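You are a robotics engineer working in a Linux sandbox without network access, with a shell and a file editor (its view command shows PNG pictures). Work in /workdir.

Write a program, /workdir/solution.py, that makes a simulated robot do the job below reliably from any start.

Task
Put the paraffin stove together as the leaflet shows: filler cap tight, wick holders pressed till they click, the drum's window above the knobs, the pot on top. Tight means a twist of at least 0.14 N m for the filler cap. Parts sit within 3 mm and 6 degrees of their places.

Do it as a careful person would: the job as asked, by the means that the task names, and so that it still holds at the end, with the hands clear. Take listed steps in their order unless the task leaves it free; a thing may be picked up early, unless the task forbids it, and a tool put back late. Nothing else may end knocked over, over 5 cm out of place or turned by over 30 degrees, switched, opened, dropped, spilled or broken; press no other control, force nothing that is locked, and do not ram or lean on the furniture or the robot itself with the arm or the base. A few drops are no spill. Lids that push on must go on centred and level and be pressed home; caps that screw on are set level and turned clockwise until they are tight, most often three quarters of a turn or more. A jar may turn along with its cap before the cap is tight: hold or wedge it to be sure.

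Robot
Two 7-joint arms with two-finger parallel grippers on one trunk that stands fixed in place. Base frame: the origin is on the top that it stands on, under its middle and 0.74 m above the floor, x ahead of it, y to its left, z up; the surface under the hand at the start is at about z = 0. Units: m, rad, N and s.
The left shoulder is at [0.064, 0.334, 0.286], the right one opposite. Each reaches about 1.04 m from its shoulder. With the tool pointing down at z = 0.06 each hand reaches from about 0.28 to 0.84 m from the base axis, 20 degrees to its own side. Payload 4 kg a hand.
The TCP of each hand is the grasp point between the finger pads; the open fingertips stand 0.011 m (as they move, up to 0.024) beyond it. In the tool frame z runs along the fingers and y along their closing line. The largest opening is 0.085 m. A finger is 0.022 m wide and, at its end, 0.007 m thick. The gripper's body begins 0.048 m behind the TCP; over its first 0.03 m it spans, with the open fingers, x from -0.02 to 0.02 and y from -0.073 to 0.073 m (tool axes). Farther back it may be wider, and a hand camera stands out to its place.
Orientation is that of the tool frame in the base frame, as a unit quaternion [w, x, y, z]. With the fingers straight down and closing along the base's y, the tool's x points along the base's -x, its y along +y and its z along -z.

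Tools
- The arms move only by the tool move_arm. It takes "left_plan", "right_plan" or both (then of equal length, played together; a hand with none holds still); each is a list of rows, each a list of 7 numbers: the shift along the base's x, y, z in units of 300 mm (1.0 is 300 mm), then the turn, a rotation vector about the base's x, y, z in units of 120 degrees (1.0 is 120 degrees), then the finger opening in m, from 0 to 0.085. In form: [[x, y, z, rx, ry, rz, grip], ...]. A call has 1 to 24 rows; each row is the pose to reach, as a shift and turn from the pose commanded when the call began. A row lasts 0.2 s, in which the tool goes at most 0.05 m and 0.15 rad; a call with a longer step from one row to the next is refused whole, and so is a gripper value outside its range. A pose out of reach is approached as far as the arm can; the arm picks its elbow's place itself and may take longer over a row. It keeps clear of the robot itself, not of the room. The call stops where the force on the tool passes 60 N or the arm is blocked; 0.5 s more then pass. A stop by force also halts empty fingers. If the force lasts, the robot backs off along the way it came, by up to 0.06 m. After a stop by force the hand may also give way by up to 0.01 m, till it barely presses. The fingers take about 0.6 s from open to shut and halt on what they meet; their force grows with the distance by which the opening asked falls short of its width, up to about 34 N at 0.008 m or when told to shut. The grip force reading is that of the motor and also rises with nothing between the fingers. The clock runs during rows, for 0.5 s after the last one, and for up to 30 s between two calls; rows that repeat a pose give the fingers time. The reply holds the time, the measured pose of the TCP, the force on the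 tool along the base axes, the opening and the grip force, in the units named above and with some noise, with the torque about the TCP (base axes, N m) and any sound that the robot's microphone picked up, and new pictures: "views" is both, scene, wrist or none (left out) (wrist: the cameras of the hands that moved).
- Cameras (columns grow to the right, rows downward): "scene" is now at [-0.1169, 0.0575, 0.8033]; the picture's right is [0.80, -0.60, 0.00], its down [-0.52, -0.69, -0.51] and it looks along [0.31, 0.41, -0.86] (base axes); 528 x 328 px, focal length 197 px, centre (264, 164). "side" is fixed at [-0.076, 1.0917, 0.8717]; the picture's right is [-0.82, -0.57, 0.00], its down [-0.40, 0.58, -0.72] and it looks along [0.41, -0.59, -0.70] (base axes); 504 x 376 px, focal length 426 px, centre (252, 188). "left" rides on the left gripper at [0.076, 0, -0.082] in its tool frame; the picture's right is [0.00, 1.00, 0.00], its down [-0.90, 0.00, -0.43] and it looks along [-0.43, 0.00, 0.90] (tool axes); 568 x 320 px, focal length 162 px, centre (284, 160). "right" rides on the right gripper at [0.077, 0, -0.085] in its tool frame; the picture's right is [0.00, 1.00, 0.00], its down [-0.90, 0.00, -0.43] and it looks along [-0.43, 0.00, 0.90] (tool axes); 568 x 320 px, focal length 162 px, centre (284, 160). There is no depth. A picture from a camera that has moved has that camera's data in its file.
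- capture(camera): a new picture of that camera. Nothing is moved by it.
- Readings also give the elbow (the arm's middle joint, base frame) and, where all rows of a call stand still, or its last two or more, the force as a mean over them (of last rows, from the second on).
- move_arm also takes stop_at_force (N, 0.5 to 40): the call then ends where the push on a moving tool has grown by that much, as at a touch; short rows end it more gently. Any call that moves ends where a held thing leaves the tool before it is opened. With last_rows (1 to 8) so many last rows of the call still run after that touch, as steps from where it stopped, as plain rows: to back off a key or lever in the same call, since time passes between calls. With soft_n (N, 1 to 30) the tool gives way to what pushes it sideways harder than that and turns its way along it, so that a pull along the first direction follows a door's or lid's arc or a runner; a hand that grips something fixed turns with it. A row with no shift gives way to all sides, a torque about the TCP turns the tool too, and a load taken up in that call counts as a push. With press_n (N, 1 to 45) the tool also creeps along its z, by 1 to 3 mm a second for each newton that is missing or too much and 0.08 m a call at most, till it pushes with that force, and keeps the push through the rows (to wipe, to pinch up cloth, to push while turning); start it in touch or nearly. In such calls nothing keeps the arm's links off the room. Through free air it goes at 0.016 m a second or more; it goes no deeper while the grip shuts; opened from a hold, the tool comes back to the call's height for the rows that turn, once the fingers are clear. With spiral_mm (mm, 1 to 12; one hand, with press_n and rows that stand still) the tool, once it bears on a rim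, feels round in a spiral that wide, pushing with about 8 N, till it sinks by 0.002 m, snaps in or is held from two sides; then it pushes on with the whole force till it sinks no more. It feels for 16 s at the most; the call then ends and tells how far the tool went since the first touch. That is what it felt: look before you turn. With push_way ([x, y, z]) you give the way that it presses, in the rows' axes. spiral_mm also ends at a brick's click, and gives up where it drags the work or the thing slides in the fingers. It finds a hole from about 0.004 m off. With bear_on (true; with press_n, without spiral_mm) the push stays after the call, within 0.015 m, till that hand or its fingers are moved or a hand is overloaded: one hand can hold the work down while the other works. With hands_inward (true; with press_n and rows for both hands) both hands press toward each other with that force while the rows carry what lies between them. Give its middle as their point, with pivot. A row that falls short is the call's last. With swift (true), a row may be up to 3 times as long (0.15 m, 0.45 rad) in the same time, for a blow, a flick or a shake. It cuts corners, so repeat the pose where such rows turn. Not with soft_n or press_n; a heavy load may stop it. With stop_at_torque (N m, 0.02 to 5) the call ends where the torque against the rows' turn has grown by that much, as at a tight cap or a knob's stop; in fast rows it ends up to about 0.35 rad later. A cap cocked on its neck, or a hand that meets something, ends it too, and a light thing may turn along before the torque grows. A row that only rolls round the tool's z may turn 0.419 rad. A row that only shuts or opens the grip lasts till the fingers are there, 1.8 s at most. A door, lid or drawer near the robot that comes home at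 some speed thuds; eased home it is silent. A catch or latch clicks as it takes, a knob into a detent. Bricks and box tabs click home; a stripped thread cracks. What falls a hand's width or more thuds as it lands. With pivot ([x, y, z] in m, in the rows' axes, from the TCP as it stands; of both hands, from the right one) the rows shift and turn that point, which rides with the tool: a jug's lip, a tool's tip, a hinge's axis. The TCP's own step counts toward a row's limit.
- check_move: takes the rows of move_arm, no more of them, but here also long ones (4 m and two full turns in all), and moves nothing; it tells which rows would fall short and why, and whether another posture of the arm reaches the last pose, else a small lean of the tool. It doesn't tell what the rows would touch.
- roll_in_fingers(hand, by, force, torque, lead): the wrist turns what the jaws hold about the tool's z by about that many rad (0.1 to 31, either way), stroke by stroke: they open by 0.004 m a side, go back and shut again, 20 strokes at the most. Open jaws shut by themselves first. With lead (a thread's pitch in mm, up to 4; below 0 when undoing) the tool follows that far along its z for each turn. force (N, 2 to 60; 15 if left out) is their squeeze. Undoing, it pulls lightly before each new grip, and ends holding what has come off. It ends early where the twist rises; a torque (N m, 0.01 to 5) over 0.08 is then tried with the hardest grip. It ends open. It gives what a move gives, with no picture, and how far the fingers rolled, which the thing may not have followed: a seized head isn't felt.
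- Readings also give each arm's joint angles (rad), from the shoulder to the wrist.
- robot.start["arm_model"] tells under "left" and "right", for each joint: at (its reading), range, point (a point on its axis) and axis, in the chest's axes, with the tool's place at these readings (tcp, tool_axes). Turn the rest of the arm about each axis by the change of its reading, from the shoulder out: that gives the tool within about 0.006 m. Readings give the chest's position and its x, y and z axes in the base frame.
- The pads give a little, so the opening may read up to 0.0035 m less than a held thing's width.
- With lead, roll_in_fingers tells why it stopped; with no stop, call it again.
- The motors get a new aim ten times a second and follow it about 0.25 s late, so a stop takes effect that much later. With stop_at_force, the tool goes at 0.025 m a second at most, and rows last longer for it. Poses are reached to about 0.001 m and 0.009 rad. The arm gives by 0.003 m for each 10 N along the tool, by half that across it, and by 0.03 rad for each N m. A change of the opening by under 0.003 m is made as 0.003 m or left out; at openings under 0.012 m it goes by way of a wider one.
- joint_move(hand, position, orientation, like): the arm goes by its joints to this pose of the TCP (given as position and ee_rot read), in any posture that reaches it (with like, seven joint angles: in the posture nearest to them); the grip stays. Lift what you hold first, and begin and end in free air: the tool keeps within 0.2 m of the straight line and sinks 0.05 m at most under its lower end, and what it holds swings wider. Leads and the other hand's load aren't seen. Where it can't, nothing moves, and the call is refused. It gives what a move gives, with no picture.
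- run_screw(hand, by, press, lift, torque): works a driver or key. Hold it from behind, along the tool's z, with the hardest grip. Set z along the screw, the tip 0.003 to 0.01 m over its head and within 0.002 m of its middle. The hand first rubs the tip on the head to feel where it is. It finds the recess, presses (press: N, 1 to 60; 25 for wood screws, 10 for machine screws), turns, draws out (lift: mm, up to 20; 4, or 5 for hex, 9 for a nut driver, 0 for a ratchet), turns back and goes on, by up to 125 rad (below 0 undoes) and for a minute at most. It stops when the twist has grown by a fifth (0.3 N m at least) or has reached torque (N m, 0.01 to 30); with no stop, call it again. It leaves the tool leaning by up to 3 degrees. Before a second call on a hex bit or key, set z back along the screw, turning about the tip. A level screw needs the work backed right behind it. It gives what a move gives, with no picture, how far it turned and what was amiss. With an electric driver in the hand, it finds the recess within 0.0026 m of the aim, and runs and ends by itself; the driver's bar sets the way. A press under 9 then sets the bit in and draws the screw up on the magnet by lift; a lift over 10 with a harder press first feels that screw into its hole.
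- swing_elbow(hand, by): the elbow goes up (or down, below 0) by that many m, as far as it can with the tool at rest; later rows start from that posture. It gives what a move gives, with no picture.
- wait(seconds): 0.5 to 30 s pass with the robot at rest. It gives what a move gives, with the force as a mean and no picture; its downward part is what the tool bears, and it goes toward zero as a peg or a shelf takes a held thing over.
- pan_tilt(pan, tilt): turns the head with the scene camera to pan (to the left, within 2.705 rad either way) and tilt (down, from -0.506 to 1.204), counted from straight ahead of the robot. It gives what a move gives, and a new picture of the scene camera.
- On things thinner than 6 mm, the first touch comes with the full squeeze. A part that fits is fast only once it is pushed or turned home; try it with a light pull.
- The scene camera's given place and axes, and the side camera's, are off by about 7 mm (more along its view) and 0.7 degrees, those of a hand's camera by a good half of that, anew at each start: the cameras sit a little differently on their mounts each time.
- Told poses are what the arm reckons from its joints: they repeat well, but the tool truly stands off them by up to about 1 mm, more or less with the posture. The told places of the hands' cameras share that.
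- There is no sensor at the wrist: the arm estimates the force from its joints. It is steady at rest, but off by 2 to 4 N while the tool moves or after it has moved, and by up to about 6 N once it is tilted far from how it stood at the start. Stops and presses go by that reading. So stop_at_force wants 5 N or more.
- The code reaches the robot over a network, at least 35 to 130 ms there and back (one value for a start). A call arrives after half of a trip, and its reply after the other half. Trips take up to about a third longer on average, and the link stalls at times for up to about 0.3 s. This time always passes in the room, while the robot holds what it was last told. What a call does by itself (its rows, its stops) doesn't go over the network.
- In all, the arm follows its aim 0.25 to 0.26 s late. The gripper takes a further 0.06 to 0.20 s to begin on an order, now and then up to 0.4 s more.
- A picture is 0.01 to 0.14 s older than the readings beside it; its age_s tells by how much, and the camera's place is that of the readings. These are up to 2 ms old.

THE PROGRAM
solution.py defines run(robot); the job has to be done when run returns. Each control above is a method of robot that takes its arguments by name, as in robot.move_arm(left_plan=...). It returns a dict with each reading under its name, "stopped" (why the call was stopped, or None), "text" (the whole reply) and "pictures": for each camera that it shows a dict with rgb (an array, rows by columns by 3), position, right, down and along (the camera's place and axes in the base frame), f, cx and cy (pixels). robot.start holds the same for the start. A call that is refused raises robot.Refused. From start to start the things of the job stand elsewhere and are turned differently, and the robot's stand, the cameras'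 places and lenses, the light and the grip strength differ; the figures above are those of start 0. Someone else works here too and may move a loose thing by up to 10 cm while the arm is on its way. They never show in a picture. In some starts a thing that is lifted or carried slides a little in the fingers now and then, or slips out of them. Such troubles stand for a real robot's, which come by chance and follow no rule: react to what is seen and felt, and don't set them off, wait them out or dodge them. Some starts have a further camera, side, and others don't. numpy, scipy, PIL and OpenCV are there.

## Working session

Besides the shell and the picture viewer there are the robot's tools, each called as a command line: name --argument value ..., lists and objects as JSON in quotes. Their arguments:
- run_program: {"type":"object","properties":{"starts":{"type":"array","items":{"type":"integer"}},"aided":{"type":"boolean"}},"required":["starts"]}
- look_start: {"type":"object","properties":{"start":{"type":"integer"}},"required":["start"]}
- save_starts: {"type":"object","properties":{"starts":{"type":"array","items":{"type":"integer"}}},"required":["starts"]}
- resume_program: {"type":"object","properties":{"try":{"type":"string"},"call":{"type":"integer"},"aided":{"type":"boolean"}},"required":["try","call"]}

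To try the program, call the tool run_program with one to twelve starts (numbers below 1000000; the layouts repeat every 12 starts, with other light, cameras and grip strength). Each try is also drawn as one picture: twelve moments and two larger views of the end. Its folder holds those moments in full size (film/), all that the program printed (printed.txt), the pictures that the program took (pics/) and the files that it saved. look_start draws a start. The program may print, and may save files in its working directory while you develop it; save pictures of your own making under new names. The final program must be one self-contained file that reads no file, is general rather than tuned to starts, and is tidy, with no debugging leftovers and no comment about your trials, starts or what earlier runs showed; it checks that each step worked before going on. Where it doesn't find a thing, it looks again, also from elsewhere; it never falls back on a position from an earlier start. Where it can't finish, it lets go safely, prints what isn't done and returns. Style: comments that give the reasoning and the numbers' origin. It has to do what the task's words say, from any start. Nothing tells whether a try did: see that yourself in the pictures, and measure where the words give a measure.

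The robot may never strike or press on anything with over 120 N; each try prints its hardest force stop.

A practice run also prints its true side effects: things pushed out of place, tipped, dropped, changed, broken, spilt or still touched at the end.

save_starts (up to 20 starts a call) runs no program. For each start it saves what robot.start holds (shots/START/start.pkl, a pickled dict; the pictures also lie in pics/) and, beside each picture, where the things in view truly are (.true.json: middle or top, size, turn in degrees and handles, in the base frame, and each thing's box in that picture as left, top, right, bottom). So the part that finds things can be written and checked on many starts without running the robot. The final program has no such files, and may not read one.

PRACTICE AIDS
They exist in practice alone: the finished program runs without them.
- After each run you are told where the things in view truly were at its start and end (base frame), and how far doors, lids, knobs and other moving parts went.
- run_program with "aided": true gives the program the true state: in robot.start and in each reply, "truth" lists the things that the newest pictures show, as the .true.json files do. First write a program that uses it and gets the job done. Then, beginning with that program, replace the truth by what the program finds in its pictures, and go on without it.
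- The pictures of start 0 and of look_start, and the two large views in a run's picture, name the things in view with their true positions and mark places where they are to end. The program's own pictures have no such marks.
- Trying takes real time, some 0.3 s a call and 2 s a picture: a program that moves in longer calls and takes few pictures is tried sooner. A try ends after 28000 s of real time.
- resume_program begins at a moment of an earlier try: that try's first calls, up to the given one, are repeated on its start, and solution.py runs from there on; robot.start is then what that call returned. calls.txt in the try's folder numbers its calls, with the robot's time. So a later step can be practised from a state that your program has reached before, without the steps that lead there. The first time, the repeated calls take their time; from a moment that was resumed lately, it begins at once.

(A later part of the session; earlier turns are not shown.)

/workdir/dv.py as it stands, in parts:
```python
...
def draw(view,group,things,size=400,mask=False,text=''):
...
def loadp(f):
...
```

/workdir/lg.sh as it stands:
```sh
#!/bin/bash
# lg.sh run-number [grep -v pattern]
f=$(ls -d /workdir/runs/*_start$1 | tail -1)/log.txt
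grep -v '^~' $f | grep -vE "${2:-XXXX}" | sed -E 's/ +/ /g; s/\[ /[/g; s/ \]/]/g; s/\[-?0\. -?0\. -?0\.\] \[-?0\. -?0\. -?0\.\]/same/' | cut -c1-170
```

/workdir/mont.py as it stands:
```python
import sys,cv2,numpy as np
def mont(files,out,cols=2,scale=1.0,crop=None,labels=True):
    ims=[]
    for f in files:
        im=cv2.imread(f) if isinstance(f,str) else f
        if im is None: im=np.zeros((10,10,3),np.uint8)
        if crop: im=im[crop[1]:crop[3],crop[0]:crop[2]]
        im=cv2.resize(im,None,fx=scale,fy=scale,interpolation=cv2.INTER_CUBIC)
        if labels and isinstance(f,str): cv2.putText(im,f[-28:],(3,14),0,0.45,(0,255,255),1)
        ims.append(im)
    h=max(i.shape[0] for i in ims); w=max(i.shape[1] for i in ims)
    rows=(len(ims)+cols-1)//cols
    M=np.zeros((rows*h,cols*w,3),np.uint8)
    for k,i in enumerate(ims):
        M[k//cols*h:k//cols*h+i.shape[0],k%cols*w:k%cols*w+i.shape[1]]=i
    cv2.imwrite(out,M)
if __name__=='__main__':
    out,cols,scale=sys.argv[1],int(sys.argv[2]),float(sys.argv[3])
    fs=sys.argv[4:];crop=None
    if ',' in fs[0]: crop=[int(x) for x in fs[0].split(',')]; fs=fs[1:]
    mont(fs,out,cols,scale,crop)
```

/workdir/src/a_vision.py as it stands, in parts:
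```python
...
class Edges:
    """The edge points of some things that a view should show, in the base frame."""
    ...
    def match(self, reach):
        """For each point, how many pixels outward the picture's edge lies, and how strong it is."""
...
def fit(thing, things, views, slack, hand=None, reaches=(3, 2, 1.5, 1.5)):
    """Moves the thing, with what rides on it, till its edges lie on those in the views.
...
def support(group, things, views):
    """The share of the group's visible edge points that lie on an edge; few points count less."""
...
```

```bash
cd /workdir && for s in 4 12 7 11; do echo "=== $s"; ./lg.sh $s | head -60; done
```

```text
=== 4
 41.5 c17 calibrate 3 27.47 [0.0653 0.0733 0.0786 0.3255 -0.2157 -0.1017 0.5409 -0.0073 2.9358]
 41.5 c17 calibrate 2 26.15 [-0.1973 0.225 0.1183 0.3149 -0.2137 -0.1334 0.2475 0.095 2.9571]
 61.0 c27 mount [0.0733 -0.0002 -0.0813] 0.9
 61.0 c27 trays [[0.87, -0.11], [0.22, -0.05]]
 77.2 c35 found filler cap [0.299 0.116 0.006] 0.52 T[202.9 44.6 -0.5]
 329.9 c173 END real 207 s, cpu 29 s
=== 12
 42.8 c20 mount [0.0774 -0.0035 -0.0809] 0.87
 42.8 c20 trays [[0.39, 0.14], [0.44, 0.77]]
 49.4 c24 found filler cap [0.225 0.159 0.006] 0.53 T[-34.8 127.8 -0.5]
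 146.7 c69 track wick holder [0.229 0.09 0.006] moved [1.3 -1.7] 0.86 T[0.3 -0.1 0.]
 181.7 c92 other flame cap [-1.4 -0.9] T[-0.6 -0.5 -0.9]
 181.7 c92 other flame cap [-1.2 0.] T[-0.1 0.6 -0.9]
 181.7 c92 other flame cap [-1.4 -2.] T[-1.2 -1.2 -0.9]
 346.6 c183 END real 209 s, cpu 30 s
=== 7
 44.5 c19 mount [0.08 -0.0042 -0.0904] 0.88
 44.5 c19 trays [[0.37, 0.36], [0.35, -0.31], [-0.3, -0.02]]
 88.7 c45 down wick holder left 4.9 off [-1.2 -0.5]
 97.7 c51 plan wick holder left 6.2 lean 10
 136.6 c69 mount [0.0792 0.0019 -0.0862] 0.89
 136.6 c69 route left 64.7 (0, 0, -0.001, 0.2, 16)
 136.6 c70 TROUBLE there is no free way for the left hand T[-0.9 -0.5 0.]
 144.3 c74 route left 63.2 (0, 0, 0.001, 0.2, 19)
 144.3 c75 TROUBLE there is no free way for the left hand T[-0.3 0.2 0.]
 152.5 c79 route left 63.3 (0, 0, 0.001, 0.2, 19)
 152.5 c80 TROUBLE there is no free way for the left hand T[-0.2 0.5 0.]
 160.8 c84 route left 63.2 (0, 0, 0.001, 0.2, 18)
 160.8 c85 TROUBLE there is no free way for the left hand T[-0.1 0.3 0.]
 169.1 c89 route left 63.2 (0, 0, 0.001, 0.2, 19)
 169.1 c90 TROUBLE there is no free way for the left hand T[0.1 0.5 0.]
 177.4 c94 route left 63.4 (0, 0, 0.001, 0.1, 19)
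 177.4 c95 TROUBLE there is no free way for the left hand T[-0.2 0.6 0.]
 189.9 c98 END real 119 s, cpu 22 s
=== 11
 52.5 c23 mount [0.074 -0.0025 -0.087] 0.85
 52.5 c23 trays [[0.41, 0.45], [0.33, -0.22]]
 74.4 c34 found wick holder [0.19 -0.125 0.006] 0.78 T[1.1 3.2 0.]
 74.4 c34 found wick holder [0.175 -0.264 0.006] 0.77 T[-0.3 3.3 0.]
 74.4 c34 found wick holder [0.182 -0.194 0.006] 0.83 T[0.5 3.5 0.]
 97.4 c44 found drum [0.414 0.481 0.006] 0.6 T[2.4 -2.8 0.] yaw 46.0
 108.5 c49 track wick holder [0.19 -0.127 0.006] moved [-0.5 -2.6] 0.81 T[0.6 0.5 0.]
 108.5 c49 other wick holder [-0.6 -3.2] T[-0.9 0.2 0.]
 108.5 c49 other wick holder [-0.6 -2.6] T[-0.2 0.9 0.]
 113.2 c53 other flame cap [-0.1 -2.6] T[1.1 -0.2 -0.9]
 147.0 c76 other flame cap [0.7 -2.8] T[1.2 -0.8 -0.9]
 174.6 c94 other flame cap [0.9 -3.2] T[0.7 -1.5 -0.9]
 174.6 c94 other filler cap [1.1 -1.7] T[-1.1 -0.1 -0.5]
 176.4 c96 other flame cap [1.6 -1.1] T[2.7 -1.3 -0.9]
 179.3 c98 other flame cap [0.9 0.6] T[1.6 -0.9 -0.9]
 190.9 c106 down wick holder left 3.6 off [-0.1 -0.]
 199.5 c112 route left 9.6 (0, 0, 0.006, 0.3, 25)
 215.5 c122 route left 8.7 (0, 0, 0.008, 0.3, 12)
 231.1 c137 other flame cap [-4.6 1.4] T[-1.9 0.1 -0.9]
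 329.0 c182 turn 54 773 True -0.01 -0.01 yaw -150.0 z 0.063 T[2.9 1.3 0.] yaw -0.7
 336.3 c188 turn 20 793 False 0.09 0.15 yaw -169.0 z 0.063 T[2.5 1.2 0.] yaw -0.6
 356.9 c201 turn 94 907 True -0.09 -0.18 yaw 83.0 z 0.062 T[3. 1.2 0.] yaw -0.7
 363.9 c207 turn 20 927 False 0.21 0.24 yaw 81.0 z 0.062 T[3.1 1.1 0.] yaw -0.7
 385.5 c220 track tank [0.264 0.155 0.] moved [-2.6 -0.4] 0.72 T[0.2 0.7 0.] yaw -1.2
 395.1 c229 inspect flame cap [0.1 -0.] turn 0.0 0.86 T[1. 0.8 -0.9]
 400.9 c232 other pot [0.1 -1.1] T[0.3 -1.3 0.]
 427.9 c252 track flame cap [0.264 -0.135 0.006] moved [2.2 1.1] 0.58 T[0.3 1.2 -0.9]
 454.6 c271 track drum [0.412 0.484 0.006] moved [-2.7 3.3] 0.7 T[-0.4 0.5 0.] yaw 46.0
 454.6 c271 window True -46.4 T[-0.4 0.5 -0.] yaw -0.4
 476.3 c285 track tank [0.263 0.154 0.] moved [-2.2 -0.4] 0.77 T[-0.9 -0.5 0.] yaw -0.8
 483.3 c292 down drum left 3.2 off [-0.2 0.4]
 484.9 c294 TROUBLE the drum did not go home T[-0.8 0.3 3.7] yaw 3.2
 486.8 c296 hold [0.52, 0.88] [-0.6 -0.3 2.3] [0.1 -0.4 -0.] T[-0.7 0.7 1.5] yaw 3.0 tilt 1 L[-0.9 67.6 53.4]
 495.2 c304 route left 8.6 (0.24, 0, 0.005, 0.0, 29)
 504.9 c308 window True -87.0 T[0.6 0.3 0.] yaw -1.0
 504.9 c308 inspect drum [0.6 0.9] turn 4.4 0.78 T[0.6 0.4 0.] yaw -1.0
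 504.9 c309 TROUBLE the drum sits 1.1 mm and 4 degrees off T[0.6 0.4 0.] yaw -1.0
 504.9 c309 route left 61.1 (0.24, 0, 0.002, 0.0, 25)
 504.9 c310 TROUBLE there is no free way for the left hand T[0.6 0.4 0.] yaw -1.0
 504.9 c310 route left 61.1 (0.24, 0, 0.002, 0.0, 25)
 504.9 c311 TROUBLE there is no free way for the left hand T[0.6 0.4 0.] yaw -1.0
 504.9 c311 route left 61.1 (0.24, 0, 0.002, 0.0, 25)
 504.9 c312 TROUBLE there is no free way for the left hand T[0.6 0.4 0.] yaw -1.0
 504.9 c312 route left 61.1 (0.24, 0, 0.002, 0.0, 25)
 504.9 c313 TROUBLE there is no free way for the left hand T[0.6 0.4 0.] yaw -1.0
 504.9 c313 route left 70.3 (0.36, 0, -0.008, 0.0, 42)
 504.9 c313 END real 362 s, cpu 39 s
```

```bash
cd /workdir && sed -n 340,405p src/a_vision.py; cat dv.py; cat ed.py
```

```text
    T[:3, :3] = Rotation.from_matrix(T[:3, :3]).as_matrix()
    return T


def sample(image, pixels):
    """The image's values at pixel positions of any array shape; zero outside."""
    flat = pixels.reshape(-1, 2).astype(np.float32)
    padded = np.resize(flat, (-(-len(flat) // 1024) or 1, 1024, 2))
    values = cv2.remap(image, padded, None, cv2.INTER_LINEAR)
    return values.reshape((-1,) + image.shape[2:])[:len(flat)].reshape(pixels.shape[:-1] + image.shape[2:])


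class View:
    """One picture.  That of a hand's camera takes its pose from the tool and the mount."""

    def __init__(self, picture, hand=None):
        self.rgb = cv2.GaussianBlur(np.asarray(picture["rgb"], np.float32), (0, 0), 0.5)
        self.f, self.centre = picture["f"], np.array([picture["cx"], picture["cy"]]) - 0.5
        self.hand, self.base = hand, told_pose(picture) if hand is None else hand.pose
        self.open = np.zeros(self.rgb.shape[:2], np.float32)      # 1 where the room shows
        self.open[4:-4, 4:-4] = 1
        self.masks = {}
        if hand is not None:
            margin = 0.002 if hand.calibrated else 0.012
            for low, high in finger_boxes(hand.gap):
                corners = grid(*np.array([low - margin, high + margin]).T)
                corners[:, 2] = np.maximum(corners[:, 2], -0.085)   # keeps them ahead of the lens
                outline = cv2.convexHull(self.project(apply(self.base, corners)).astype(np.int32))
                cv2.fillConvexPoly(self.open, outline, 0)

    @property
    def pose(self):
        return self.base if self.hand is None else self.base @ self.hand.mount

    @property
    def eye(self):
        return self.pose[:3, 3]

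    def project(self, points):
        seen = apply(inv(self.pose), points)
        pixels = seen[..., :2] / np.maximum(seen[..., 2:], 0.005) * self.f + self.centre
        return np.where(seen[..., 2:] > 0.005, pixels, -1e4)

    def shows(self, points, things):
        """Which points lie in the picture, behind neither the fingers nor one of the things."""
        seen = sample(self.open, self.project(points)) > 0.99
        for thing in things:
            back = inv(thing.pose)
            seen[seen] = ~thing.shape.hides(apply(back, points[seen]), apply(back, self.eye))
        return seen

    def colour(self, material):
        """1 where the picture has that material's colour."""
        if material not in self.masks:
            r, g, b = cv2.GaussianBlur(self.rgb, (0, 0), 0.6).transpose(2, 0, 1) + 1
            low, high = MATERIALS[material]
            self.masks[material] = cv2.inRange(np.dstack([r / g, b / g, g]), low, high) / np.float32(255) * self.open
        return self.masks[material]


class Edges:
    """The edge points of some things that a view should show, in the base frame."""

    def __init__(self, view, group, things, spacing=2.0):
        rows = []
        for thing in group:
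"dev helpers for the vision module"
import pickle,glob,sys
DEV={}
exec(open('/workdir/src/a_vision.py').read())
from mont import mont
class H:
    def __init__(s,mount): s.mount=mount; s.calibrated=True
def rd_pose(rd,h):
    q=rd[h+'_ee_rot'];T=np.eye(4);T[:3,:3]=Rotation.from_quat(q[1:]+q[:1]).as_matrix();T[:3,3]=rd[h+'_position'];return T
def loadv(pat,hand):
    out=[]
    for f in sorted(glob.glob(pat)):
        d=pickle.load(open(f,'rb'));h='left' if '_left_' in f else 'right'
        hand.pose=rd_pose(d['read'],h);hand.gap=d['read'][h+'_finger_gap']
        if hand.mount is None: hand.mount=inv(hand.pose)@told_pose(d['pic'])
        v=View(d['pic'],hand);v.name=f;v.raw=d['pic']['rgb'];out.append(v)
    return out
def draw(view,group,things,size=400,mask=False,text=''):
    e=Edges(view,group,things)
    if len(e.points)==0 : return np.zeros((size,size,3),np.uint8)
    lo,hi=e.pixels.min(0),e.pixels.max(0);c=(lo+hi)/2;half=max((hi-lo).max()/2*1.15+6,20);s=size/2/half
    M=np.array([[s,0,size/2-s*c[0]],[0,s,size/2-s*c[1]]])
    src=np.clip(255*(view.rgb/255)**0.8,0,255)
    if mask: src=src+(1-view.open[...,None])*np.array([0,0,70])
    im=np.ascontiguousarray(np.clip(cv2.warpAffine(src,M,(size,size),flags=cv2.INTER_CUBIC),0,255).astype(np.uint8)[:,:,::-1])
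    o,g=e.match(2.5)
    for u,a,b in zip(e.pixels,o,g):
        p=M@np.r_[u,1];cv2.circle(im,tuple(np.round(p*16).astype(int)),16,(0,0,255) if abs(a)<0.9 and b>7 else (255,0,255),-1,cv2.LINE_AA,4)
    cv2.putText(im,text,(3,14),0,0.45,(0,255,255),1)
    return im
def loadp(f):
    "a view and the things from a dev-run pickle"
    d=pickle.load(open(f,'rb'));v=View.__new__(View)
    v.rgb=d['rgb'].astype(np.float32);v.f=d['f'];v.centre=d['centre'];v.base=d['base'];v.open=d['open'].astype(np.float32);v.masks={}
    h=H(d['mount']);h.pose=d['base'];h.gap=d['gap'];v.hand=h;v.truth=d['truth'];v.name=f
    things=[Thing(k,T) for k,T,_,_ in d['things']]
    for t,(k,T,p,g) in zip(things,d['things']):
        if p=='tank': t.attach(things[0])
        if p=='hand': t.attach(h)
    v.group=[t for t,x in zip(things,d['things']) if x[3]]
    return v,things
np.set_printoptions(suppress=True,linewidth=200,precision=4,legacy='1.25')
class F:
    def __init__(s,p): s.p='/workdir/src/'+p; s.t=open(s.p).read()
    def sub(s,old,new,all=False):
        assert s.t.count(old)==1 or all and old in s.t, (s.t.count(old),old)
        s.t=s.t.replace(old,new)
    def between(s,a,b,new):
        assert s.t.count(a)==1,(s.t.count(a),a)
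        i=s.t.index(a); j=s.t.index(b,i) if b else len(s.t)
        s.t=s.t[:i]+new+s.t[j:]
    def save(s): open(s.p,'w').write(s.t)
```

```bash
cd /workdir && grep -nE "plan|route|look|swing" runs/019_start7/log.txt | sed -n 1,60p | cut -c1-200; echo; tail -42 runs/019_start11/log.txt | cut -c1-210; cat t_plan.py | head -40
```

```text
1:~   0.0 c0 route left 0.0 (0, 0, 0.06, 3.1, 37)
4:~  10.7 c3 swing [-0.5  0.4  0.9  1.3 -0.3  1.6  0.3] [-0.6  0.4  0.7  1.3 -0.2  1.6  0.2] [-1.   0.3 -0.   1.3  0.   1.5  0. ]
5:~  12.4 c4 swing [ 0.4  0.2  0.9  1.6 -0.2  1.4 -2.6] [ 0.   0.2  0.4  1.6 -0.1  1.4 -2.7] [-0.3  0.2  0.   1.6  0.   1.4 -2.8]
6:~  12.4 c4 route right 0.0 (0, 0, 0.063, 10.8, 20)
8:~  20.7 c7 look [ 0.295 -0.04   0.058] 0.3 0.0
9:~  20.7 c7 route right 0.0 (0, 0, 0.084, 0.0, 22)
12:~  26.5 c9 look [0.248 0.014 0.058] 0.28 0.2
13:~  26.5 c9 route right 0.0 (0, 0, 0.14, 0.1, 14)
15:~  32.2 c11 swing [ 0.2  0.3 -0.7  1.9 -0.   1.   1.4] [ 0.5  0.2 -0.3  1.9 -0.1  1.   1.6] [ 0.7  0.2  0.   1.9 -0.2  1.1  1.6]
17:~  32.2 c12 look [0.245 0.019 0.058] 0.17 0.2
18:~  32.2 c12 route right 0.0 (0, 0, 0.049, 0.1, 5)
21:~  34.5 c14 look [0.245 0.019 0.058] 0.17 0.3
22:~  34.5 c14 route right 0.2 (0.15, 0, 0.06, 0.1, 28)
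26:~  42.1 c17 look [0.245 0.018 0.058] 0.28 0.3
27:~  42.1 c17 route right 0.0 (0, 0, 0.048, 0.1, 5)
32:~  44.5 c19 look [0.37 0.36 0.  ] 0.3 0.1
33:~  44.5 c19 route right 0.0 (0, 0, 0.032, 0.1, 10)
35:~  48.0 c21 look [0.37 0.36 0.  ] 0.3 0.1
36:~  48.0 c21 route right 0.0 (0, 0, 0.062, 0.0, 13)
40:~  51.5 c23 look [ 0.35 -0.31  0.  ] 0.3 0.2
41:~  51.5 c23 route right 0.7 (0, 0.05, 0.04, 0.1, 21)
44:~  59.1 c26 look [ 0.35 -0.31  0.  ] 0.3 0.2
45:~  59.1 c26 route right 0.0 (0, 0, 0.078, 0.1, 13)
47:~  64.2 c28 swing [ 1.  -0.4  1.1  2.4  0.3  0.8  0.6] [ 0.7 -0.2  1.   2.4  0.   0.8  0.9] [-0.3 -0.1 -0.   2.4 -0.2  0.8  1.2]
56:~  64.2 c29   plan wick holder left 5.5 lean 10 twist [2. 1.]
57:~  64.2 c29   plan wick holder right 24.3 lean 20 twist [ 0.  -0.4]
58:~  64.2 c29   plan wick holder left 3.8 lean 10 twist [1. 1.]
59:~  64.2 c29   plan wick holder right 2.5 lean 20 twist [-0.  -0.4]
60:~  64.2 c29   plan wick holder left 3.8 lean 10 twist [1.1 1. ]
61:~  64.2 c29   plan wick holder right 19.7 lean 20 twist [ 0.  -0.4]
62:~  64.2 c29   plan wick holder left 3.8 lean 10 twist [1. 1.]
63:~  64.2 c29   plan wick holder right 2.5 lean 20 twist [-0.  -0.4]
64:~  64.2 c29 plan wick holder right 2.5 lean 20
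65:~  68.8 c30 swing [ 0.7 -0.2  1.   2.4  0.   0.8  0.9] [ 0.3 -0.1  0.6  2.4 -0.1  0.8  1.1] [-0.3 -0.1 -0.   2.4 -0.2  0.8  1.2]
66:~  68.8 c30 route right 0.3 (0.15, 0, 0.064, 0.1, 12)
79:~  80.2 c39 route right 0.6 (0.175, 0, 0.065, 0.0, 18)
100:~  97.7 c51   plan wick holder left 6.2 lean -10 twist [-1.2  1. ]
101:~  97.7 c51   plan wick holder right 24.4 lean 20 twist [0.  0.8]
102:~  97.7 c51   plan wick holder left 6.8 lean 10 twist [ 1.1 -2.1]
103:~  97.7 c51   plan wick holder right 18.1 lean 20 twist [-0.   0.8]
104:~  97.7 c51   plan wick holder left 6.2 lean -10 twist [-1.2  1. ]
105:~  97.7 c51   plan wick holder right 24.4 lean 20 twist [0.  0.8]
106:   97.7 c51 plan wick holder left 6.2 lean 10
107:~  97.7 c51 route right 2.1 (0.24, 0.05, 0.023, 0.2, 32)
109:~ 105.9 c53 swing [-0.1  0.4  0.6  1.2 -0.3  1.7  0. ] [-0.2  0.4  0.3  1.2 -0.2  1.7 -0. ] [-0.4  0.4  0.   1.2 -0.1  1.7 -0.2]
111:~ 109.4 c55 swing [-0.7  0.4  0.5  1.3 -0.2  1.5  0.2] [-0.7  0.4  0.5  1.3 -0.2  1.5  0.2] [-1.   0.3  0.   1.3 -0.   1.5  0. ]
112:~ 109.4 c55 look [0.246 0.019 0.066] 0.3 0.0
113:~ 110.9 c56 swing [-0.6  0.4  0.7  1.3 -0.2  1.6  0.2] [-0.8  0.4  0.4  1.3 -0.1  1.5  0.1] [-1.   0.3 -0.   1.3  0.   1.5  0. ]
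114:~ 110.9 c56 route left 0.0 (0, 0, 0.051, 0.0, 23)
117:~ 116.3 c58 look [0.245 0.024 0.066] 0.28 0.2
118:~ 116.3 c58 route left 0.0 (0, 0, 0.034, 0.2, 14)
121:~ 120.6 c60 look [0.246 0.019 0.066] 0.17 0.2
122:~ 120.6 c60 route left 0.0 (0, 0, 0.029, 0.2, 7)
124:~ 124.8 c62 swing [ 0.8  0.3 -0.7  2.2  0.6  0.7 -1.8] [ 1.   0.3 -0.5  2.2  0.5  0.7 -1.7] [ 1.4  0.3 -0.   2.2  0.3  0.6 -1.4]
126:~ 124.8 c63 look [0.246 0.019 0.066] 0.17 0.2
127:~ 124.8 c63 route left 0.2 (0.15, 0, 0.04, 0.1, 21)
129:~ 132.7 c65 swing [-0.1  0.6 -1.1  2.1  0.5  0.7  0.8] [ 0.2  0.4 -0.6  2.2  0.1  0.6  1.2] [ 0.7  0.3 -0.   2.2 -0.3  0.7  1.6]
131:~ 132.7 c66 look [0.246 0.019 0.066] 0.28 0.2
132:~ 134.8 c67 swing [ 0.2  0.4 -0.6  2.2  0.1  0.6  1.2] [ 0.3  0.3 -0.4  2.2 -0.1  0.6  1.4] [ 0.7  0.3 -0.   2.2 -0.3  0.7  1.6]
133:~ 134.8 c67 route left 0.0 (0, 0, 0.051, 0.1, 5)

~ 495.2 c304 move l [0.291 0.216 0.223] err [ 0.9 -0.1  0.3] F [0.4, 0.2, -0.6] gap 0.0199 q [ 0.3 -0.  -0.2  2.2 -0.   1.  -0. ] dq 0.21  
~ 495.2 c304 look [0.194 0.145 0.11 ] 0.17 1.3
  495.2 c304 route left 8.6 (0.24, 0, 0.005, 0.0, 29)
~ 500.4 c305 move l [0.197 0.17  0.229] err [-0.7 -0.1 -0.5] F [-0.3, -0.6, -0.5] gap 0.0852 q [ 0.9  0.1 -0.8  2.3  0.6  1.2  0.5] dq 0.78  
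~ 502.9 c306 move l [0.184 0.144 0.21 ] err [-0.2 -0.2  0.9] F [-0.5, -1.2, 0.0] gap 0.0852 q [ 1.1  0.2 -0.9  2.4  0.8  1.2  0.5] dq 0.91  
~ 504.9 c307 swing [ 1.1  0.2 -0.9  2.4  0.8  1.2  0.5] [ 1.6  0.1 -0.3  2.4  0.7  1.1  0.6] [ 1.9  0.1 -0.   2.4  0.7  1.1  0.6]
~ 504.9 c308 track tank [0.263 0.155 0.   ] moved [0. 0.] 0.58 T[-0.8 -0.   0. ] yaw -0.8
~ 504.9 c308 pic o/073_tank
~ 504.9 c308 pic o/074_window
  504.9 c308 window True -87.0 T[0.6 0.3 0. ] yaw -1.0
~ 504.9 c308 track tank [0.263 0.155 0.   ] moved [0.1 0.3] 0.66 T[-0.6  0.3  0. ] yaw -0.5
~ 504.9 c308 pic o/075_tank
  504.9 c308 inspect drum [0.6 0.9] turn 4.4 0.78 T[0.6 0.4 0. ] yaw -1.0
~ 504.9 c308 pic o/076_inspect
~ 504.9 c309 pic o/077_trouble
  504.9 c309 TROUBLE the drum sits 1.1 mm and 4 degrees off T[0.6 0.4 0. ] yaw -1.0
~ 504.9 c309   plan drum left 0.0 lean 0 twist [-0.   0.1]
~ 504.9 c309   plan drum right 1.5 lean 0 twist [-0.   0.1]
~ 504.9 c309 plan drum left 0.0 lean 0
  504.9 c309 route left 61.1 (0.24, 0, 0.002, 0.0, 25)
~ 504.9 c310 pic o/078_trouble
  504.9 c310 TROUBLE there is no free way for the left hand T[0.6 0.4 0. ] yaw -1.0
~ 504.9 c310   plan drum left 0.0 lean 0 twist [-0.   0.1]
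~ 504.9 c310   plan drum right 1.5 lean 0 twist [-0.   0.1]
~ 504.9 c310 plan drum left 0.0 lean 0
  504.9 c310 route left 61.1 (0.24, 0, 0.002, 0.0, 25)
~ 504.9 c311 pic o/079_trouble
  504.9 c311 TROUBLE there is no free way for the left hand T[0.6 0.4 0. ] yaw -1.0
~ 504.9 c311   plan drum left 0.0 lean 0 twist [-0.   0.1]
~ 504.9 c311   plan drum right 1.5 lean 0 twist [-0.   0.1]
~ 504.9 c311 plan drum left 0.0 lean 0
  504.9 c311 route left 61.1 (0.24, 0, 0.002, 0.0, 25)
~ 504.9 c312 pic o/080_trouble
  504.9 c312 TROUBLE there is no free way for the left hand T[0.6 0.4 0. ] yaw -1.0
~ 504.9 c312   plan drum left 0.0 lean 0 twist [-0.   0.1]
~ 504.9 c312   plan drum right 1.5 lean 0 twist [-0.   0.1]
~ 504.9 c312 plan drum left 0.0 lean 0
  504.9 c312 route left 61.1 (0.24, 0, 0.002, 0.0, 25)
~ 504.9 c313 pic o/081_trouble
  504.9 c313 TROUBLE there is no free way for the left hand T[0.6 0.4 0. ] yaw -1.0
  504.9 c313 route left 70.3 (0.36, 0, -0.008, 0.0, 42)
  504.9 c313 END real 362 s, cpu 39 s
import pickle,json,glob,time,os,sys
os.makedirs('/tmp/w',exist_ok=True)
exec(open('/workdir/solution.py').read())
from lib0 import Kin
class R_: 
    Refused=KeyError
os.chdir('/tmp/w');os.system('rm -f log.txt')
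for s in range(12):
    r=R_();r.start=pickle.load(open(f'/workdir/shots/{s}/start.pkl','rb'));j=Job(r)
    V=[View(p,next((h for h in j.hands if h.name==n),None)) for n,p in r.start['pictures'].items() if n!='side']
    T={}
    for f in glob.glob(f'/workdir/shots/{s}/pics/*.true.json'):
        d=json.load(open(f))
        for t in (d if isinstance(d,list) else d['things']): T[(t['name'],tuple(t['centre']))]=t
    for t in T.values():
        for kind in SHAPES:
            if t['name'].endswith(kind):
                P=upright((*t['centre'][:2],t['foot_top_z'][0]),rad(t['yaw']))
                if kind=='tank': P=P@pose((-.034,.0066,0))
                j.things.append(Thing(kind,P))
                if kind=='tank': j.tank=j.things[-1]
    j.room.carve(V);t0=time.time()
    rt=[]
    for h in j.hands:
        g=h.parking
        try: rt.append(len(j.room.route(h,g,OPEN)))
        except Trouble as e: rt.append('X')
        h.pose=g;h.joints=np.zeros(7)
    j.room.heights[:]=0;j.room.heights[0,0]=.1;j.room.carve([])
    j.hand=j.hands[0];o=[]
    for kind,where in STEPS:
        c=[(j.plan(t,j.seat(kind,where)),t) for t in j.things if t.kind==kind and t not in j.done];(cost,h,g),t=min(c,key=lambda x:x[0][0])
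        o.append('%s%.0f/%.0f'%(h.name[0],cost,np.degrees(np.arccos(-g[2,2]))));j.hand=h
        t.pose=j.seat(kind,where);t.attach(j.tank);j.done.append(t)
        if kind=='filler cap': c,h,g,sw=j.plan_stroke(t);o.append('[%s%.0f %.0f %.0f]'%(h.name[0],c,np.degrees(np.arccos(-g[2,2])),np.degrees(sw)))
    print(s,np.round(colour_peaks('teal',.05,.18,V,2)[:,:2],2).tolist(),rt,' '.join(o),'%.0fs'%(time.time()-t0))
```

```bash
cd /workdir && sed -n '/c271 window/,/c304 move/p' runs/019_start11/log.txt | grep -v " pic " | sed -E 's/ +/ /g' | cut -c1-175
```

```text
 454.6 c271 window True -46.4 T[-0.4 0.5 -0. ] yaw -0.4
~ 454.6 c271 plan drum left 0.1 lean 0 twist [-0.3 0.1]
~ 454.6 c271 plan drum right 26.4 lean -40 twist [ 0.1 -2.3]
~ 454.6 c271 plan drum left 0.1 lean 0
~ 454.6 c271 route left 0.0 (0, 0, 0.032, 0.2, 23)
~ 460.2 c272 move l [0.388 0.544 0.172] err [ 0.5 -0.3 -0.6] F [0.3, -1.0, 0.0] gap 0.0304 q [-0.1 0.4 0.6 2. -0.2 0.8 0.9] dq 0.57 
~ 461.8 c273 swing [-0.1 0.4 0.6 2. -0.2 0.8 0.9] [-0.4 0.3 0.2 1.9 -0. 0.8 0.7] [-0.5 0.3 -0. 1.9 0.1 0.8 0.6]
~ 463.3 c274 move l [0.396 0.551 0.176] err [0. 0.6 0.2] F [0.4, -1.3, -0.6] gap 0.0304 q [-0.4 0.4 0.3 1.9 -0.1 0.9 0.5] dq 0.30 
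~ 463.3 c276 track drum [0.411 0.485 0.006] moved [-0.5 0.1] 0.75 T[-0.9 0.6 -0. ] yaw -0.4
~ 465.1 c277 move l [0.395 0.55 0.147] err [ 0. -0.9 0. ] F [0.1, -1.3, 0.7] gap 0.0304 q [-0.4 0.4 0.3 1.9 -0.2 0.8 0.5] dq 0.29 
~ 466.1 c278 move l [0.395 0.551 0.147] err [0. 0.5 0.1] F [0.3, -1.8, -0.3] gap 0.0304 q [-0.4 0.4 0.3 1.9 -0.2 0.8 0.5] dq 0.29 
~ 466.1 c279 track drum [0.411 0.485 0.006] moved [0. 0.] 0.67 T[-0.9 0.6 -0. ] yaw -0.4
~ 469.1 c280 move l [0.396 0.551 0.111] err [0.4 0.5 0. ] F [0.8, -0.7, -0.2] gap 0.0304 q [-0.4 0.5 0.3 2. -0.2 0.7 0.5] dq 0.27 {'stop_at_force': 12} 
~ 469.1 c281 track drum [0.411 0.485 0.006] moved [0. 0.] 0.43 T[-0.9 0.6 -0. ] yaw -0.4
~ 470.5 c282 move l [0.396 0.551 0.111] err [0.2 0.1 0. ] F [1.6, -0.9, 0.3] gap 0.0032 q [-0.4 0.5 0.3 2. -0.2 0.7 0.5] dq 0.27 
~ 472.2 c283 move l [0.396 0.551 0.176] err [-0.1 0. 0.3] F [0.6, -0.8, -2.3] gap 0.0032 q [-0.4 0.4 0.3 1.9 -0.1 0.9 0.5] dq 0.29 
~ 472.2 c283 put 0.1 twist 0.1
~ 472.2 c283 route left 0.4 (0.24, 0, 0.03, 0.0, 16)
~ 476.3 c284 move l [0.291 0.217 0.244] err [-0.4 -0.5 -0. ] F [-0.3, -2.1, -2.6] gap 0.0032 q [ 0.3 -0. -0.2 2.1 -0. 1.1 -0. ] dq 0.20 
~ 476.3 c285 hold [0.85, 0.89] [-0.6 -0.8 -0.6] [ 0.1 -0.1 -0. ] T[0. 0.5 1.3] yaw -0.7 L[-1.4 67.9 50.9]
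 476.3 c285 track tank [0.263 0.154 0. ] moved [-2.2 -0.4] 0.77 T[-0.9 -0.5 0. ] yaw -0.8
~ 478.1 c287 move l [0.289 0.216 0.171] err [-0.6 0.1 0.5] F [0.4, -0.8, -3.2] gap 0.0032 q [ 0.3 0.1 -0.2 2.3 0. 0.8 -0.1] dq 0.19 
~ 479.1 c288 move l [0.291 0.216 0.17 ] err [ 0.9 -0.1 -0.5] F [-0.5, -0.8, -2.7] gap 0.0032 q [ 0.3 0.1 -0.2 2.3 0. 0.8 -0.1] dq 0.19 
~ 479.1 c289 hold [1.0, 0.88] [ 0. -0. 0.] [-0. 0. -0.] T[-1.1 0.6 0.7] yaw -0.2 tilt 1 L[-0.4 67.5 50.3]
~ 479.1 c289 track tank [0.262 0.155 0. ] moved [-0.1 0.7] 0.7 T[-1.1 0.3 0. ] yaw -1.0
~ 480.3 c290 move l [0.29 0.216 0.171] err [-0.3 -0.2 0.3] F [-0.8, -1.0, -3.4] gap 0.0024 q [ 0.3 0.1 -0.2 2.3 0. 0.8 -0.1] dq 0.19 
~ 482.1 c291 move l [0.29 0.216 0.158] err [ 0.7 -0.1 11.3] F [1.4, -0.3, -1.1] gap 0.0024 q [ 0.3 0.1 -0.2 2.3 0. 0.7 -0.1] dq 0.18 {'stop_at_force': 12} stopped in row 6 (le
~ 483.3 c292 move l [0.29 0.217 0.158] err [-0.2 0.4 11.2] F [0.6, -1.9, -1.7] gap 0.0024 q [ 0.3 0.1 -0.2 2.3 0. 0.7 -0.1] dq 0.19 {'stop_at_force': 12} stopped in row 4 (lef
 483.3 c292 down drum left 3.2 off [-0.2 0.4]
~ 484.9 c293 move l [0.29 0.217 0.188] err [-0.1 0.2 -0.1] F [-0.6, -1.0, -3.4] gap 0.0024 q [ 0.3 0.1 -0.2 2.2 0. 0.8 -0.1] dq 0.20 
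 484.9 c294 TROUBLE the drum did not go home T[-0.8 0.3 3.7] yaw 3.2
~ 484.9 c294 put 0.0 twist 0.1
~ 484.9 c294 route left 0.5 (0.24, 0, 0.026, 0.0, 5)
~ 486.8 c295 move l [0.29 0.216 0.243] err [-0. -0.2 -0.6] F [0.2, -1.0, -2.4] gap 0.0024 q [ 0.3 -0. -0.2 2.1 -0. 1.1 -0. ] dq 0.21 
 486.8 c296 hold [0.52, 0.88] [-0.6 -0.3 2.3] [ 0.1 -0.4 -0. ] T[-0.7 0.7 1.5] yaw 3.0 tilt 1 L[-0.9 67.6 53.4]
~ 486.8 c296 track tank [0.262 0.154 0. ] moved [-0.2 -0.8] 0.76 T[-1.2 -0.5 0. ] yaw -0.8
~ 488.7 c298 move l [0.289 0.216 0.173] err [-0.5 -0.1 0.4] F [0.4, -0.7, -2.3] gap 0.0024 q [ 0.3 0.1 -0.2 2.3 0. 0.8 -0.1] dq 0.20 
~ 488.7 c299 hold [1.0] [ 0. 0. -0.] [ 0. -0. -0.] T[-0.6 1.1 0.8] yaw 3.2 tilt 1 L[-0.9 68. 52.7]
~ 488.7 c299 track tank [0.263 0.155 0. ] moved [0.4 0.5] 0.69 T[-0.8 -0. 0. ] yaw -0.8
~ 489.8 c300 move l [0.29 0.217 0.173] err [0.2 0.6 0.2] F [0.3, -0.6, -2.3] gap 0.0024 q [ 0.3 0.1 -0.2 2.3 0. 0.8 -0.1] dq 0.20 
~ 491.7 c301 move l [0.29 0.216 0.158] err [ 0.7 -0.2 9. ] F [0.1, -1.4, -1.7] gap 0.0024 q [ 0.3 0.1 -0.2 2.3 0. 0.7 -0.1] dq 0.19 {'stop_at_force': 12} stopped in row 7 (lef
~ 491.7 c301 down drum left 1.0 off [ 0.7 -0.2]
~ 492.7 c302 move l [0.29 0.216 0.158] err [0. 0. 0.] F [0.9, -1.5, -0.2] gap 0.0199 q [ 0.3 0.1 -0.2 2.3 0. 0.7 -0.1] dq 0.19 
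~ 494.3 c303 move l [0.29 0.216 0.222] err [-0.3 -0.5 -0.6] F [-0.2, 0.1, -0.8] gap 0.0199 q [ 0.3 -0. -0.2 2.2 -0. 1. -0. ] dq 0.21 
~ 495.2 c304 move l [0.291 0.216 0.223] err [ 0.9 -0.1 0.3] F [0.4, 0.2, -0.6] gap 0.0199 q [ 0.3 -0. -0.2 2.2 -0. 1. -0. ] dq 0.21 
```

```bash
cd /workdir && for s in 8 2; do echo "=== $s"; ./lg.sh $s "other|found" | head -70; done; grep -E "hold|inspect|down" runs/019_start8/log.txt | tail -12 | sed -E 's/ +/ /g' | cut -c1-175;  grep -E "hold|inspect|down" runs/019_start2/log.txt | tail -12 | sed -E 's/ +/ /g' | cut -c1-175
```

```text
=== 8
 41.7 c19 mount [0.08 -0.0047 -0.0841] 0.82
 41.7 c19 trays [[0.37, 0.13], [0.43, 0.8]]
 103.5 c55 inspect wick holder [0.6 -0.2] turn 0.0 0.77 T[-1.7 -0.2 0.]
 126.9 c69 track tank [0.362 0.483 0.] moved [1.4 1.6] 0.85 T[1.6 0.7 0.] yaw 1.6
 149.7 c83 track wick holder [0.233 0.231 0.006] moved [1.8 -0.9] 0.87 T[-1. 0.6 0.]
 164.0 c91 hold [0.46, 0.62, 0.59, 0.42] [-0. 1.1 -0.5] [0.5 -0.4 -0.2] T[-1.8 1. 0.5] L[1.7 -0.8 14.4]
 167.2 c95 hold [0.86, 0.75] same T[-1.7 1.4 -0.1] tilt 1 L[1.8 -0.7 13.7]
 180.4 c103 inspect wick holder [-0.5 -0.3] turn 0.0 0.76 T[-1.7 -0. 0.]
 186.8 c106 track filler cap [0.248 0.033 0.006] moved [-2.5 1.9] 0.66 T[-1.5 1.5 -0.5]
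 200.1 c114 hold [0.54, 0.73, 0.7] [-0.2 0.9 0.4] [0.7 -1.3 0.] T[-2.7 0.3 -0.1] tilt 2 L[2.5 0.3 20.7]
 200.1 c114 track tank [0.358 0.483 0.] moved [-2.1 0.1] 0.74 T[-2.3 0.5 0.] yaw 0.9
 202.1 c117 hold [0.78, 0.71, 0.68] same T[-2.4 0.4 -0.9] tilt 1 L[2.3 0.5 20.]
 208.0 c122 inspect filler cap [0.3 -1.5] turn 0.0 0.58 T[-1.5 -0.1 -0.5]
 275.3 c153 move l [0.382 0.356 0.096] err [2.6 -1.7 0.3] F [-0.8, -2.1, -1.2] gap 0.048 q [0.1 0.4 0.3 2.2 -0.2 0.5 -0.9] dq 0.28 
 290.7 c160 move l [0.381 0.356 0.094] err [2.5 -1.7 -0.8] F [-0.1, -3.1, -0.7] gap 0.048 q [0.2 0.4 0.3 2.2 -0.2 0.5 -0.9] dq 0.30 
 330.9 c179 turn 52 891 True -0.13 -0.16 yaw 164.0 z 0.062 T[-1.2 -0.7 0.] yaw 0.8
 339.1 c185 turn 19 910 False 0.47 0.46 yaw 152.0 z 0.062 T[-1.1 -0.8 0.] yaw 0.8
 393.3 c220 hold [0.26, 0.69, 0.82] [0.2 1. 4.7] [0.1 -0.1 -0.] T[-1. -1.3 0.5] L[1.8 -0.1 23.4]
 403.7 c230 inspect flame cap [0.3 -0.5] turn 0.0 0.79 T[-1.2 -0.3 -0.9]
 408.4 c233 track flame cap [0.308 0.223 0.006] moved [-1.8 1.1] 0.9 T[-0.7 -0.5 -0.9]
 441.2 c254 window True -26.3 T[-0.8 1.4 0.] yaw 1.7
 449.7 c259 track drum [0.403 0.866 0.006] moved [0.5 -2.3] 0.86 T[-0.3 -0.8 0.] yaw 1.7
 464.1 c268 hold [0.36, 0.91] [-2.1 1.3 4.] [-0.6 -0.2 -0.] T[-1.8 -0.6 0.5] yaw -0.7 tilt 1 L[0.5 -67.3 54.1]
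 464.1 c268 track tank [0.359 0.482 0.] moved [-2.5 -0.] 0.7 T[-1.9 -0.5 0.] yaw 0.4
 480.7 c280 track tank [0.361 0.484 0.] moved [2. 1.7] 0.76 T[1.2 1.3 0.] yaw 1.8
 480.7 c280 window True -79.8 T[0. 0.7 0.] yaw 1.2
 488.9 c284 track grate [0.291 0.737 0.006] moved [0.4 2.7] 0.74 T[-0.1 0.2 0.] yaw 1.4
 513.0 c303 track pot [0.397 0.102 0.006] moved [0.1 -2.4] 0.9 T[-0.2 0.3 0.]
 539.2 c322 END real 375 s, cpu 30 s
=== 2
 43.4 c20 mount [0.0755 0.0053 -0.0811] 0.81
 43.4 c20 trays [[0.37, 0.36], [0.33, -0.31]]
 135.1 c72 mount [0.0722 -0. -0.086] 0.86
 135.1 c72 route left 9.8 (0, 0, 0.006, 0.1, 14)
 148.2 c81 route left 4.7 (0, 0, 0.016, 0.0, 12)
 163.8 c92 inspect wick holder [-0. -0.] turn 0.0 0.68 T[-1.4 1. 0.]
 204.5 c118 track filler cap [0.225 -0.42 0.006] moved [-2. 1.1] 0.63 T[-0.5 1.5 -0.5]
 210.1 c123 LOST filler cap [0.225 -0.42 0.006] moved [0. 0.] 0.3 T[-0.5 1.5 -0.5]
 225.2 c132 track filler cap [0.225 -0.42 0.006] moved [-1.6 3.4] 0.63 T[-0.9 1.4 -0.5]
 229.8 c136 LOST filler cap [0.225 -0.42 0.006] moved [0. 0.] 0.25 T[-0.9 1.4 -0.5]
 245.2 c145 track filler cap [0.225 -0.419 0.006] moved [-1.5 3.6] 0.67 T[-0.8 1.9 -0.5]
 250.7 c150 LOST filler cap [0.225 -0.419 0.006] moved [0. 0.] 0.3 T[-0.8 1.9 -0.5]
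 264.7 c158 track filler cap [0.225 -0.42 0.006] moved [-1.6 3.3] 0.62 T[-0.7 1.4 -0.5]
 270.2 c163 LOST filler cap [0.225 -0.42 0.006] moved [0. 0.] 0.18 T[-0.7 1.4 -0.5]
 285.4 c172 track filler cap [0.225 -0.42 0.006] moved [-1.5 3.5] 0.61 T[-0.7 1.4 -0.5]
 305.5 c188 inspect filler cap [-0.3 0.5] turn 0.0 0.48 T[-0.9 1.8 -0.5]
 425.3 c247 turn 64 904 True 0.05 -0.13 yaw 102.0 z 0.062 T[-0.3 -0.2 0.] yaw 0.5
 433.0 c254 turn 19 923 False 0.45 0.36 yaw 102.0 z 0.062 T[-0.3 -0.3 0.] yaw 0.5
 441.8 c259 track flame cap [0.27 -0.295 0.006] moved [-2.5 -0.5] 0.67 T[0.5 -0.5 -0.9]
 515.7 c315 inspect flame cap [-1.2 -1.2] turn 0.0 0.57 T[-0.4 2.3 -0.9]
 515.7 c315 look [0.309 0.389 0.066] 0.17 7.1
 521.2 c317 window False 122.0 T[-1. 1.1 -0.] yaw 166.0
 524.6 c319 window True -43.7 T[-1.7 1.6 -0.] yaw 0.3
 526.6 c321 window True -43.6 T[-0.7 1.7 -0.] yaw 0.4
 557.5 c342 window True -104.7 T[0.4 1.2 -0.] yaw 0.3
 634.2 c390 END real 422 s, cpu 45 s
~ 480.7 c280 inspect drum [-0.9 0.1] turn 0.5 0.83 T[0. 0.7 0. ] yaw 1.2
~ 480.7 c280 pic o/073_inspect
~ 500.9 c292 hold [0.49, 0.8] [0.4 0.9 1. ] [ 0.8 0.3 -0.6] T[ 0.4 0.1 -0.5] yaw 1.6 tilt 1 L[-0.3 64.8 21.3]
~ 502.3 c295 hold [0.91, 0.76] [0. 0. 0.] [-0. -0. 0.] T[ 0.8 -0.9 -0.2] yaw 1.6 tilt 1 L[ 0. 63.8 21.6]
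~ 504.7 c296 down grate left -0.1 off [0.2 0.6]
~ 508.4 c300 inspect grate [-0.4 0.2] turn 0.4 0.72 T[0.7 0.4 0. ] yaw 0.7
~ 508.4 c300 pic o/080_inspect
~ 526.3 c311 hold [0.54, 0.78, 0.76] [ 0.7 0.4 -0.9] [ 0.6 0.1 -0. ] T[-0.4 -0.1 0.1] tilt 1 L[ 0.2 0.9 39.7]
~ 529.3 c315 hold [0.98, 0.87] [0. 0. 0.] [ 0. -0. 0.] T[ 0.5 -0.7 0.5] L[-0.3 -0. 40. ]
~ 532.4 c317 down pot left 0.4 off [-0.6 0.4]
~ 536.2 c321 inspect pot [-0.1 -0.4] turn 0.0 0.84 T[-0.2 -1.1 -0. ]
~ 536.2 c321 pic o/087_inspect
~ 557.5 c342 inspect drum [0.4 0.6] turn 0.4 0.88 T[ 0.4 1.2 -0. ] yaw 0.3
~ 557.5 c342 pic o/087_inspect
~ 594.1 c359 hold [0.34, 0.69, 0.66] [ 0.6 -0.2 1. ] [-0.6 -0.5 1.1] T[0.3 0.4 0.3] yaw -0.2 tilt 1 L[ 0.2 -64. 22.3]
~ 595.3 c362 hold [0.81, 0.66] [-0. 0. 0.] [-0. -0. 0.] T[-0.3 -0. 0.1] yaw -0.7 L[ 0.9 -64.2 22.2]
~ 597.5 c363 down grate left -0.1 off [0.2 0.6]
~ 600.0 c366 inspect grate [-0.5 -0.3] turn 0.6 0.68 T[ 0.3 -0.3 0. ] yaw -0.4
~ 600.0 c366 pic o/094_inspect
~ 617.4 c378 hold [0.84, 0.88] [ 0.7 0.9 -0.4] [-0.2 0.2 -0. ] T[-0.3 0.4 0.6] L[ 0.4 0.7 40.1]
~ 620.1 c382 hold [1.01] [-0. -0. 0.] [ 0. 0. -0.] T[-0.2 0.2 0.9] L[ 0.5 0.5 40.4]
~ 622.9 c384 down pot left 0.4 off [0. 0.6]
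~ 625.6 c387 inspect pot [-0.4 -0.2] turn 0.0 0.88 T[-0.7 -0.6 -0. ]
~ 625.6 c387 pic o/101_inspect
```

```bash
cd /workdir && grep -A1 -E "LOST|track filler" runs/019_start2/log.txt | grep -E "LOST|track|pic" | sed -E 's/ +/ /g' | cut -c1-130 | head -24; python3 mont.py /tmp/m.png 2 1 330,200,830,560 $(ls runs/019_start2/o/*lost.jpg | head -4)
```

```text
 204.5 c118 track filler cap [ 0.225 -0.42 0.006] moved [-2. 1.1] 0.63 T[-0.5 1.5 -0.5]
~ 204.5 c118 pic o/022_fillercap
~ 207.2 c121 track filler cap [ 0.225 -0.42 0.006] moved [0. 0.] 0.55 T[-0.5 1.5 -0.5]
~ 207.2 c121 pic o/023_fillercap
 210.1 c123 LOST filler cap [ 0.225 -0.42 0.006] moved [0. 0.] 0.3 T[-0.5 1.5 -0.5]
~ 210.1 c123 pic o/024_lost
 225.2 c132 track filler cap [ 0.225 -0.42 0.006] moved [-1.6 3.4] 0.63 T[-0.9 1.4 -0.5]
~ 225.2 c132 pic o/025_fillercap
~ 226.9 c134 track filler cap [ 0.225 -0.42 0.006] moved [0. 0.] 0.61 T[-0.9 1.4 -0.5]
~ 226.9 c134 pic o/026_fillercap
 229.8 c136 LOST filler cap [ 0.225 -0.42 0.006] moved [0. 0.] 0.25 T[-0.9 1.4 -0.5]
~ 229.8 c136 pic o/027_lost
 245.2 c145 track filler cap [ 0.225 -0.419 0.006] moved [-1.5 3.6] 0.67 T[-0.8 1.9 -0.5]
~ 245.2 c145 pic o/028_fillercap
~ 247.8 c148 track filler cap [ 0.225 -0.419 0.006] moved [0. 0.] 0.55 T[-0.8 1.9 -0.5]
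~ 247.8 c148 pic o/029_fillercap
 250.7 c150 LOST filler cap [ 0.225 -0.419 0.006] moved [0. 0.] 0.3 T[-0.8 1.9 -0.5]
~ 250.7 c150 pic o/030_lost
 264.7 c158 track filler cap [ 0.225 -0.42 0.006] moved [-1.6 3.3] 0.62 T[-0.7 1.4 -0.5]
~ 264.7 c158 pic o/031_fillercap
~ 267.4 c161 track filler cap [ 0.225 -0.42 0.006] moved [0. 0.] 0.61 T[-0.7 1.4 -0.5]
~ 267.4 c161 pic o/032_fillercap
 270.2 c163 LOST filler cap [ 0.225 -0.42 0.006] moved [0. 0.] 0.18 T[-0.7 1.4 -0.5]
~ 270.2 c163 pic o/033_lost
```

View /tmp/m.png

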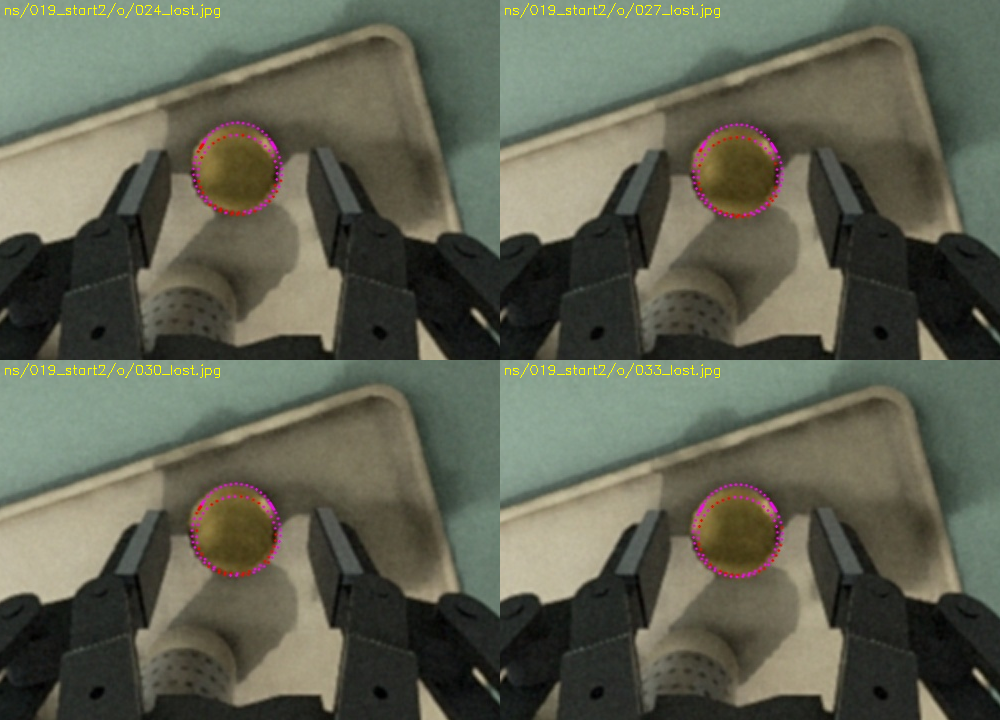

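```bash
cd /workdir && cat > /tmp/a.py <<'E'
from dv import *
import glob
ims=[]
for f in ['runs/019_start2/o/024_lost.pkl','runs/019_start2/o/033_lost.pkl','runs/019_start2/o/023_fillercap.pkl']:
    v,things=loadp(f); t=v.group[0] if len(v.group)==1 else [x for x in v.group if x.kind=='filler cap'][0]
    e=Edges(v,[t],things,spacing=4);o,g=e.match(2.5)
    print(f,support([t],things,[v]));print(np.round(o,1));print(np.round(g))
    ims.append(draw(v,[t],things,text='kept'))
    fit(t,things,[v],[0.0015,0.0015,0,0,0,0]);print(support([t],things,[v]))
    ims.append(draw(v,[t],things,text='fit'))
cv2.imwrite('/tmp/m.png',np.vstack([np.hstack(ims[::2]),np.hstack(ims[1::2])]))
E
PYTHONPATH=. python3 /tmp/a.py
```

```text
Traceback (most recent call last):
  File "/tmp/a.py", line 1, in <module>
    from dv import *
  File "/workdir/dv.py", line 4, in <module>
    exec(open('/workdir/src/a_vision.py').read())
    ~~~~^^^^^^^^^^^^^^^^^^^^^^^^^^^^^^^^^^^^^^^^^
  File "<string>", line 10, in <module>
ModuleNotFoundError: No module named 'cv2'
```

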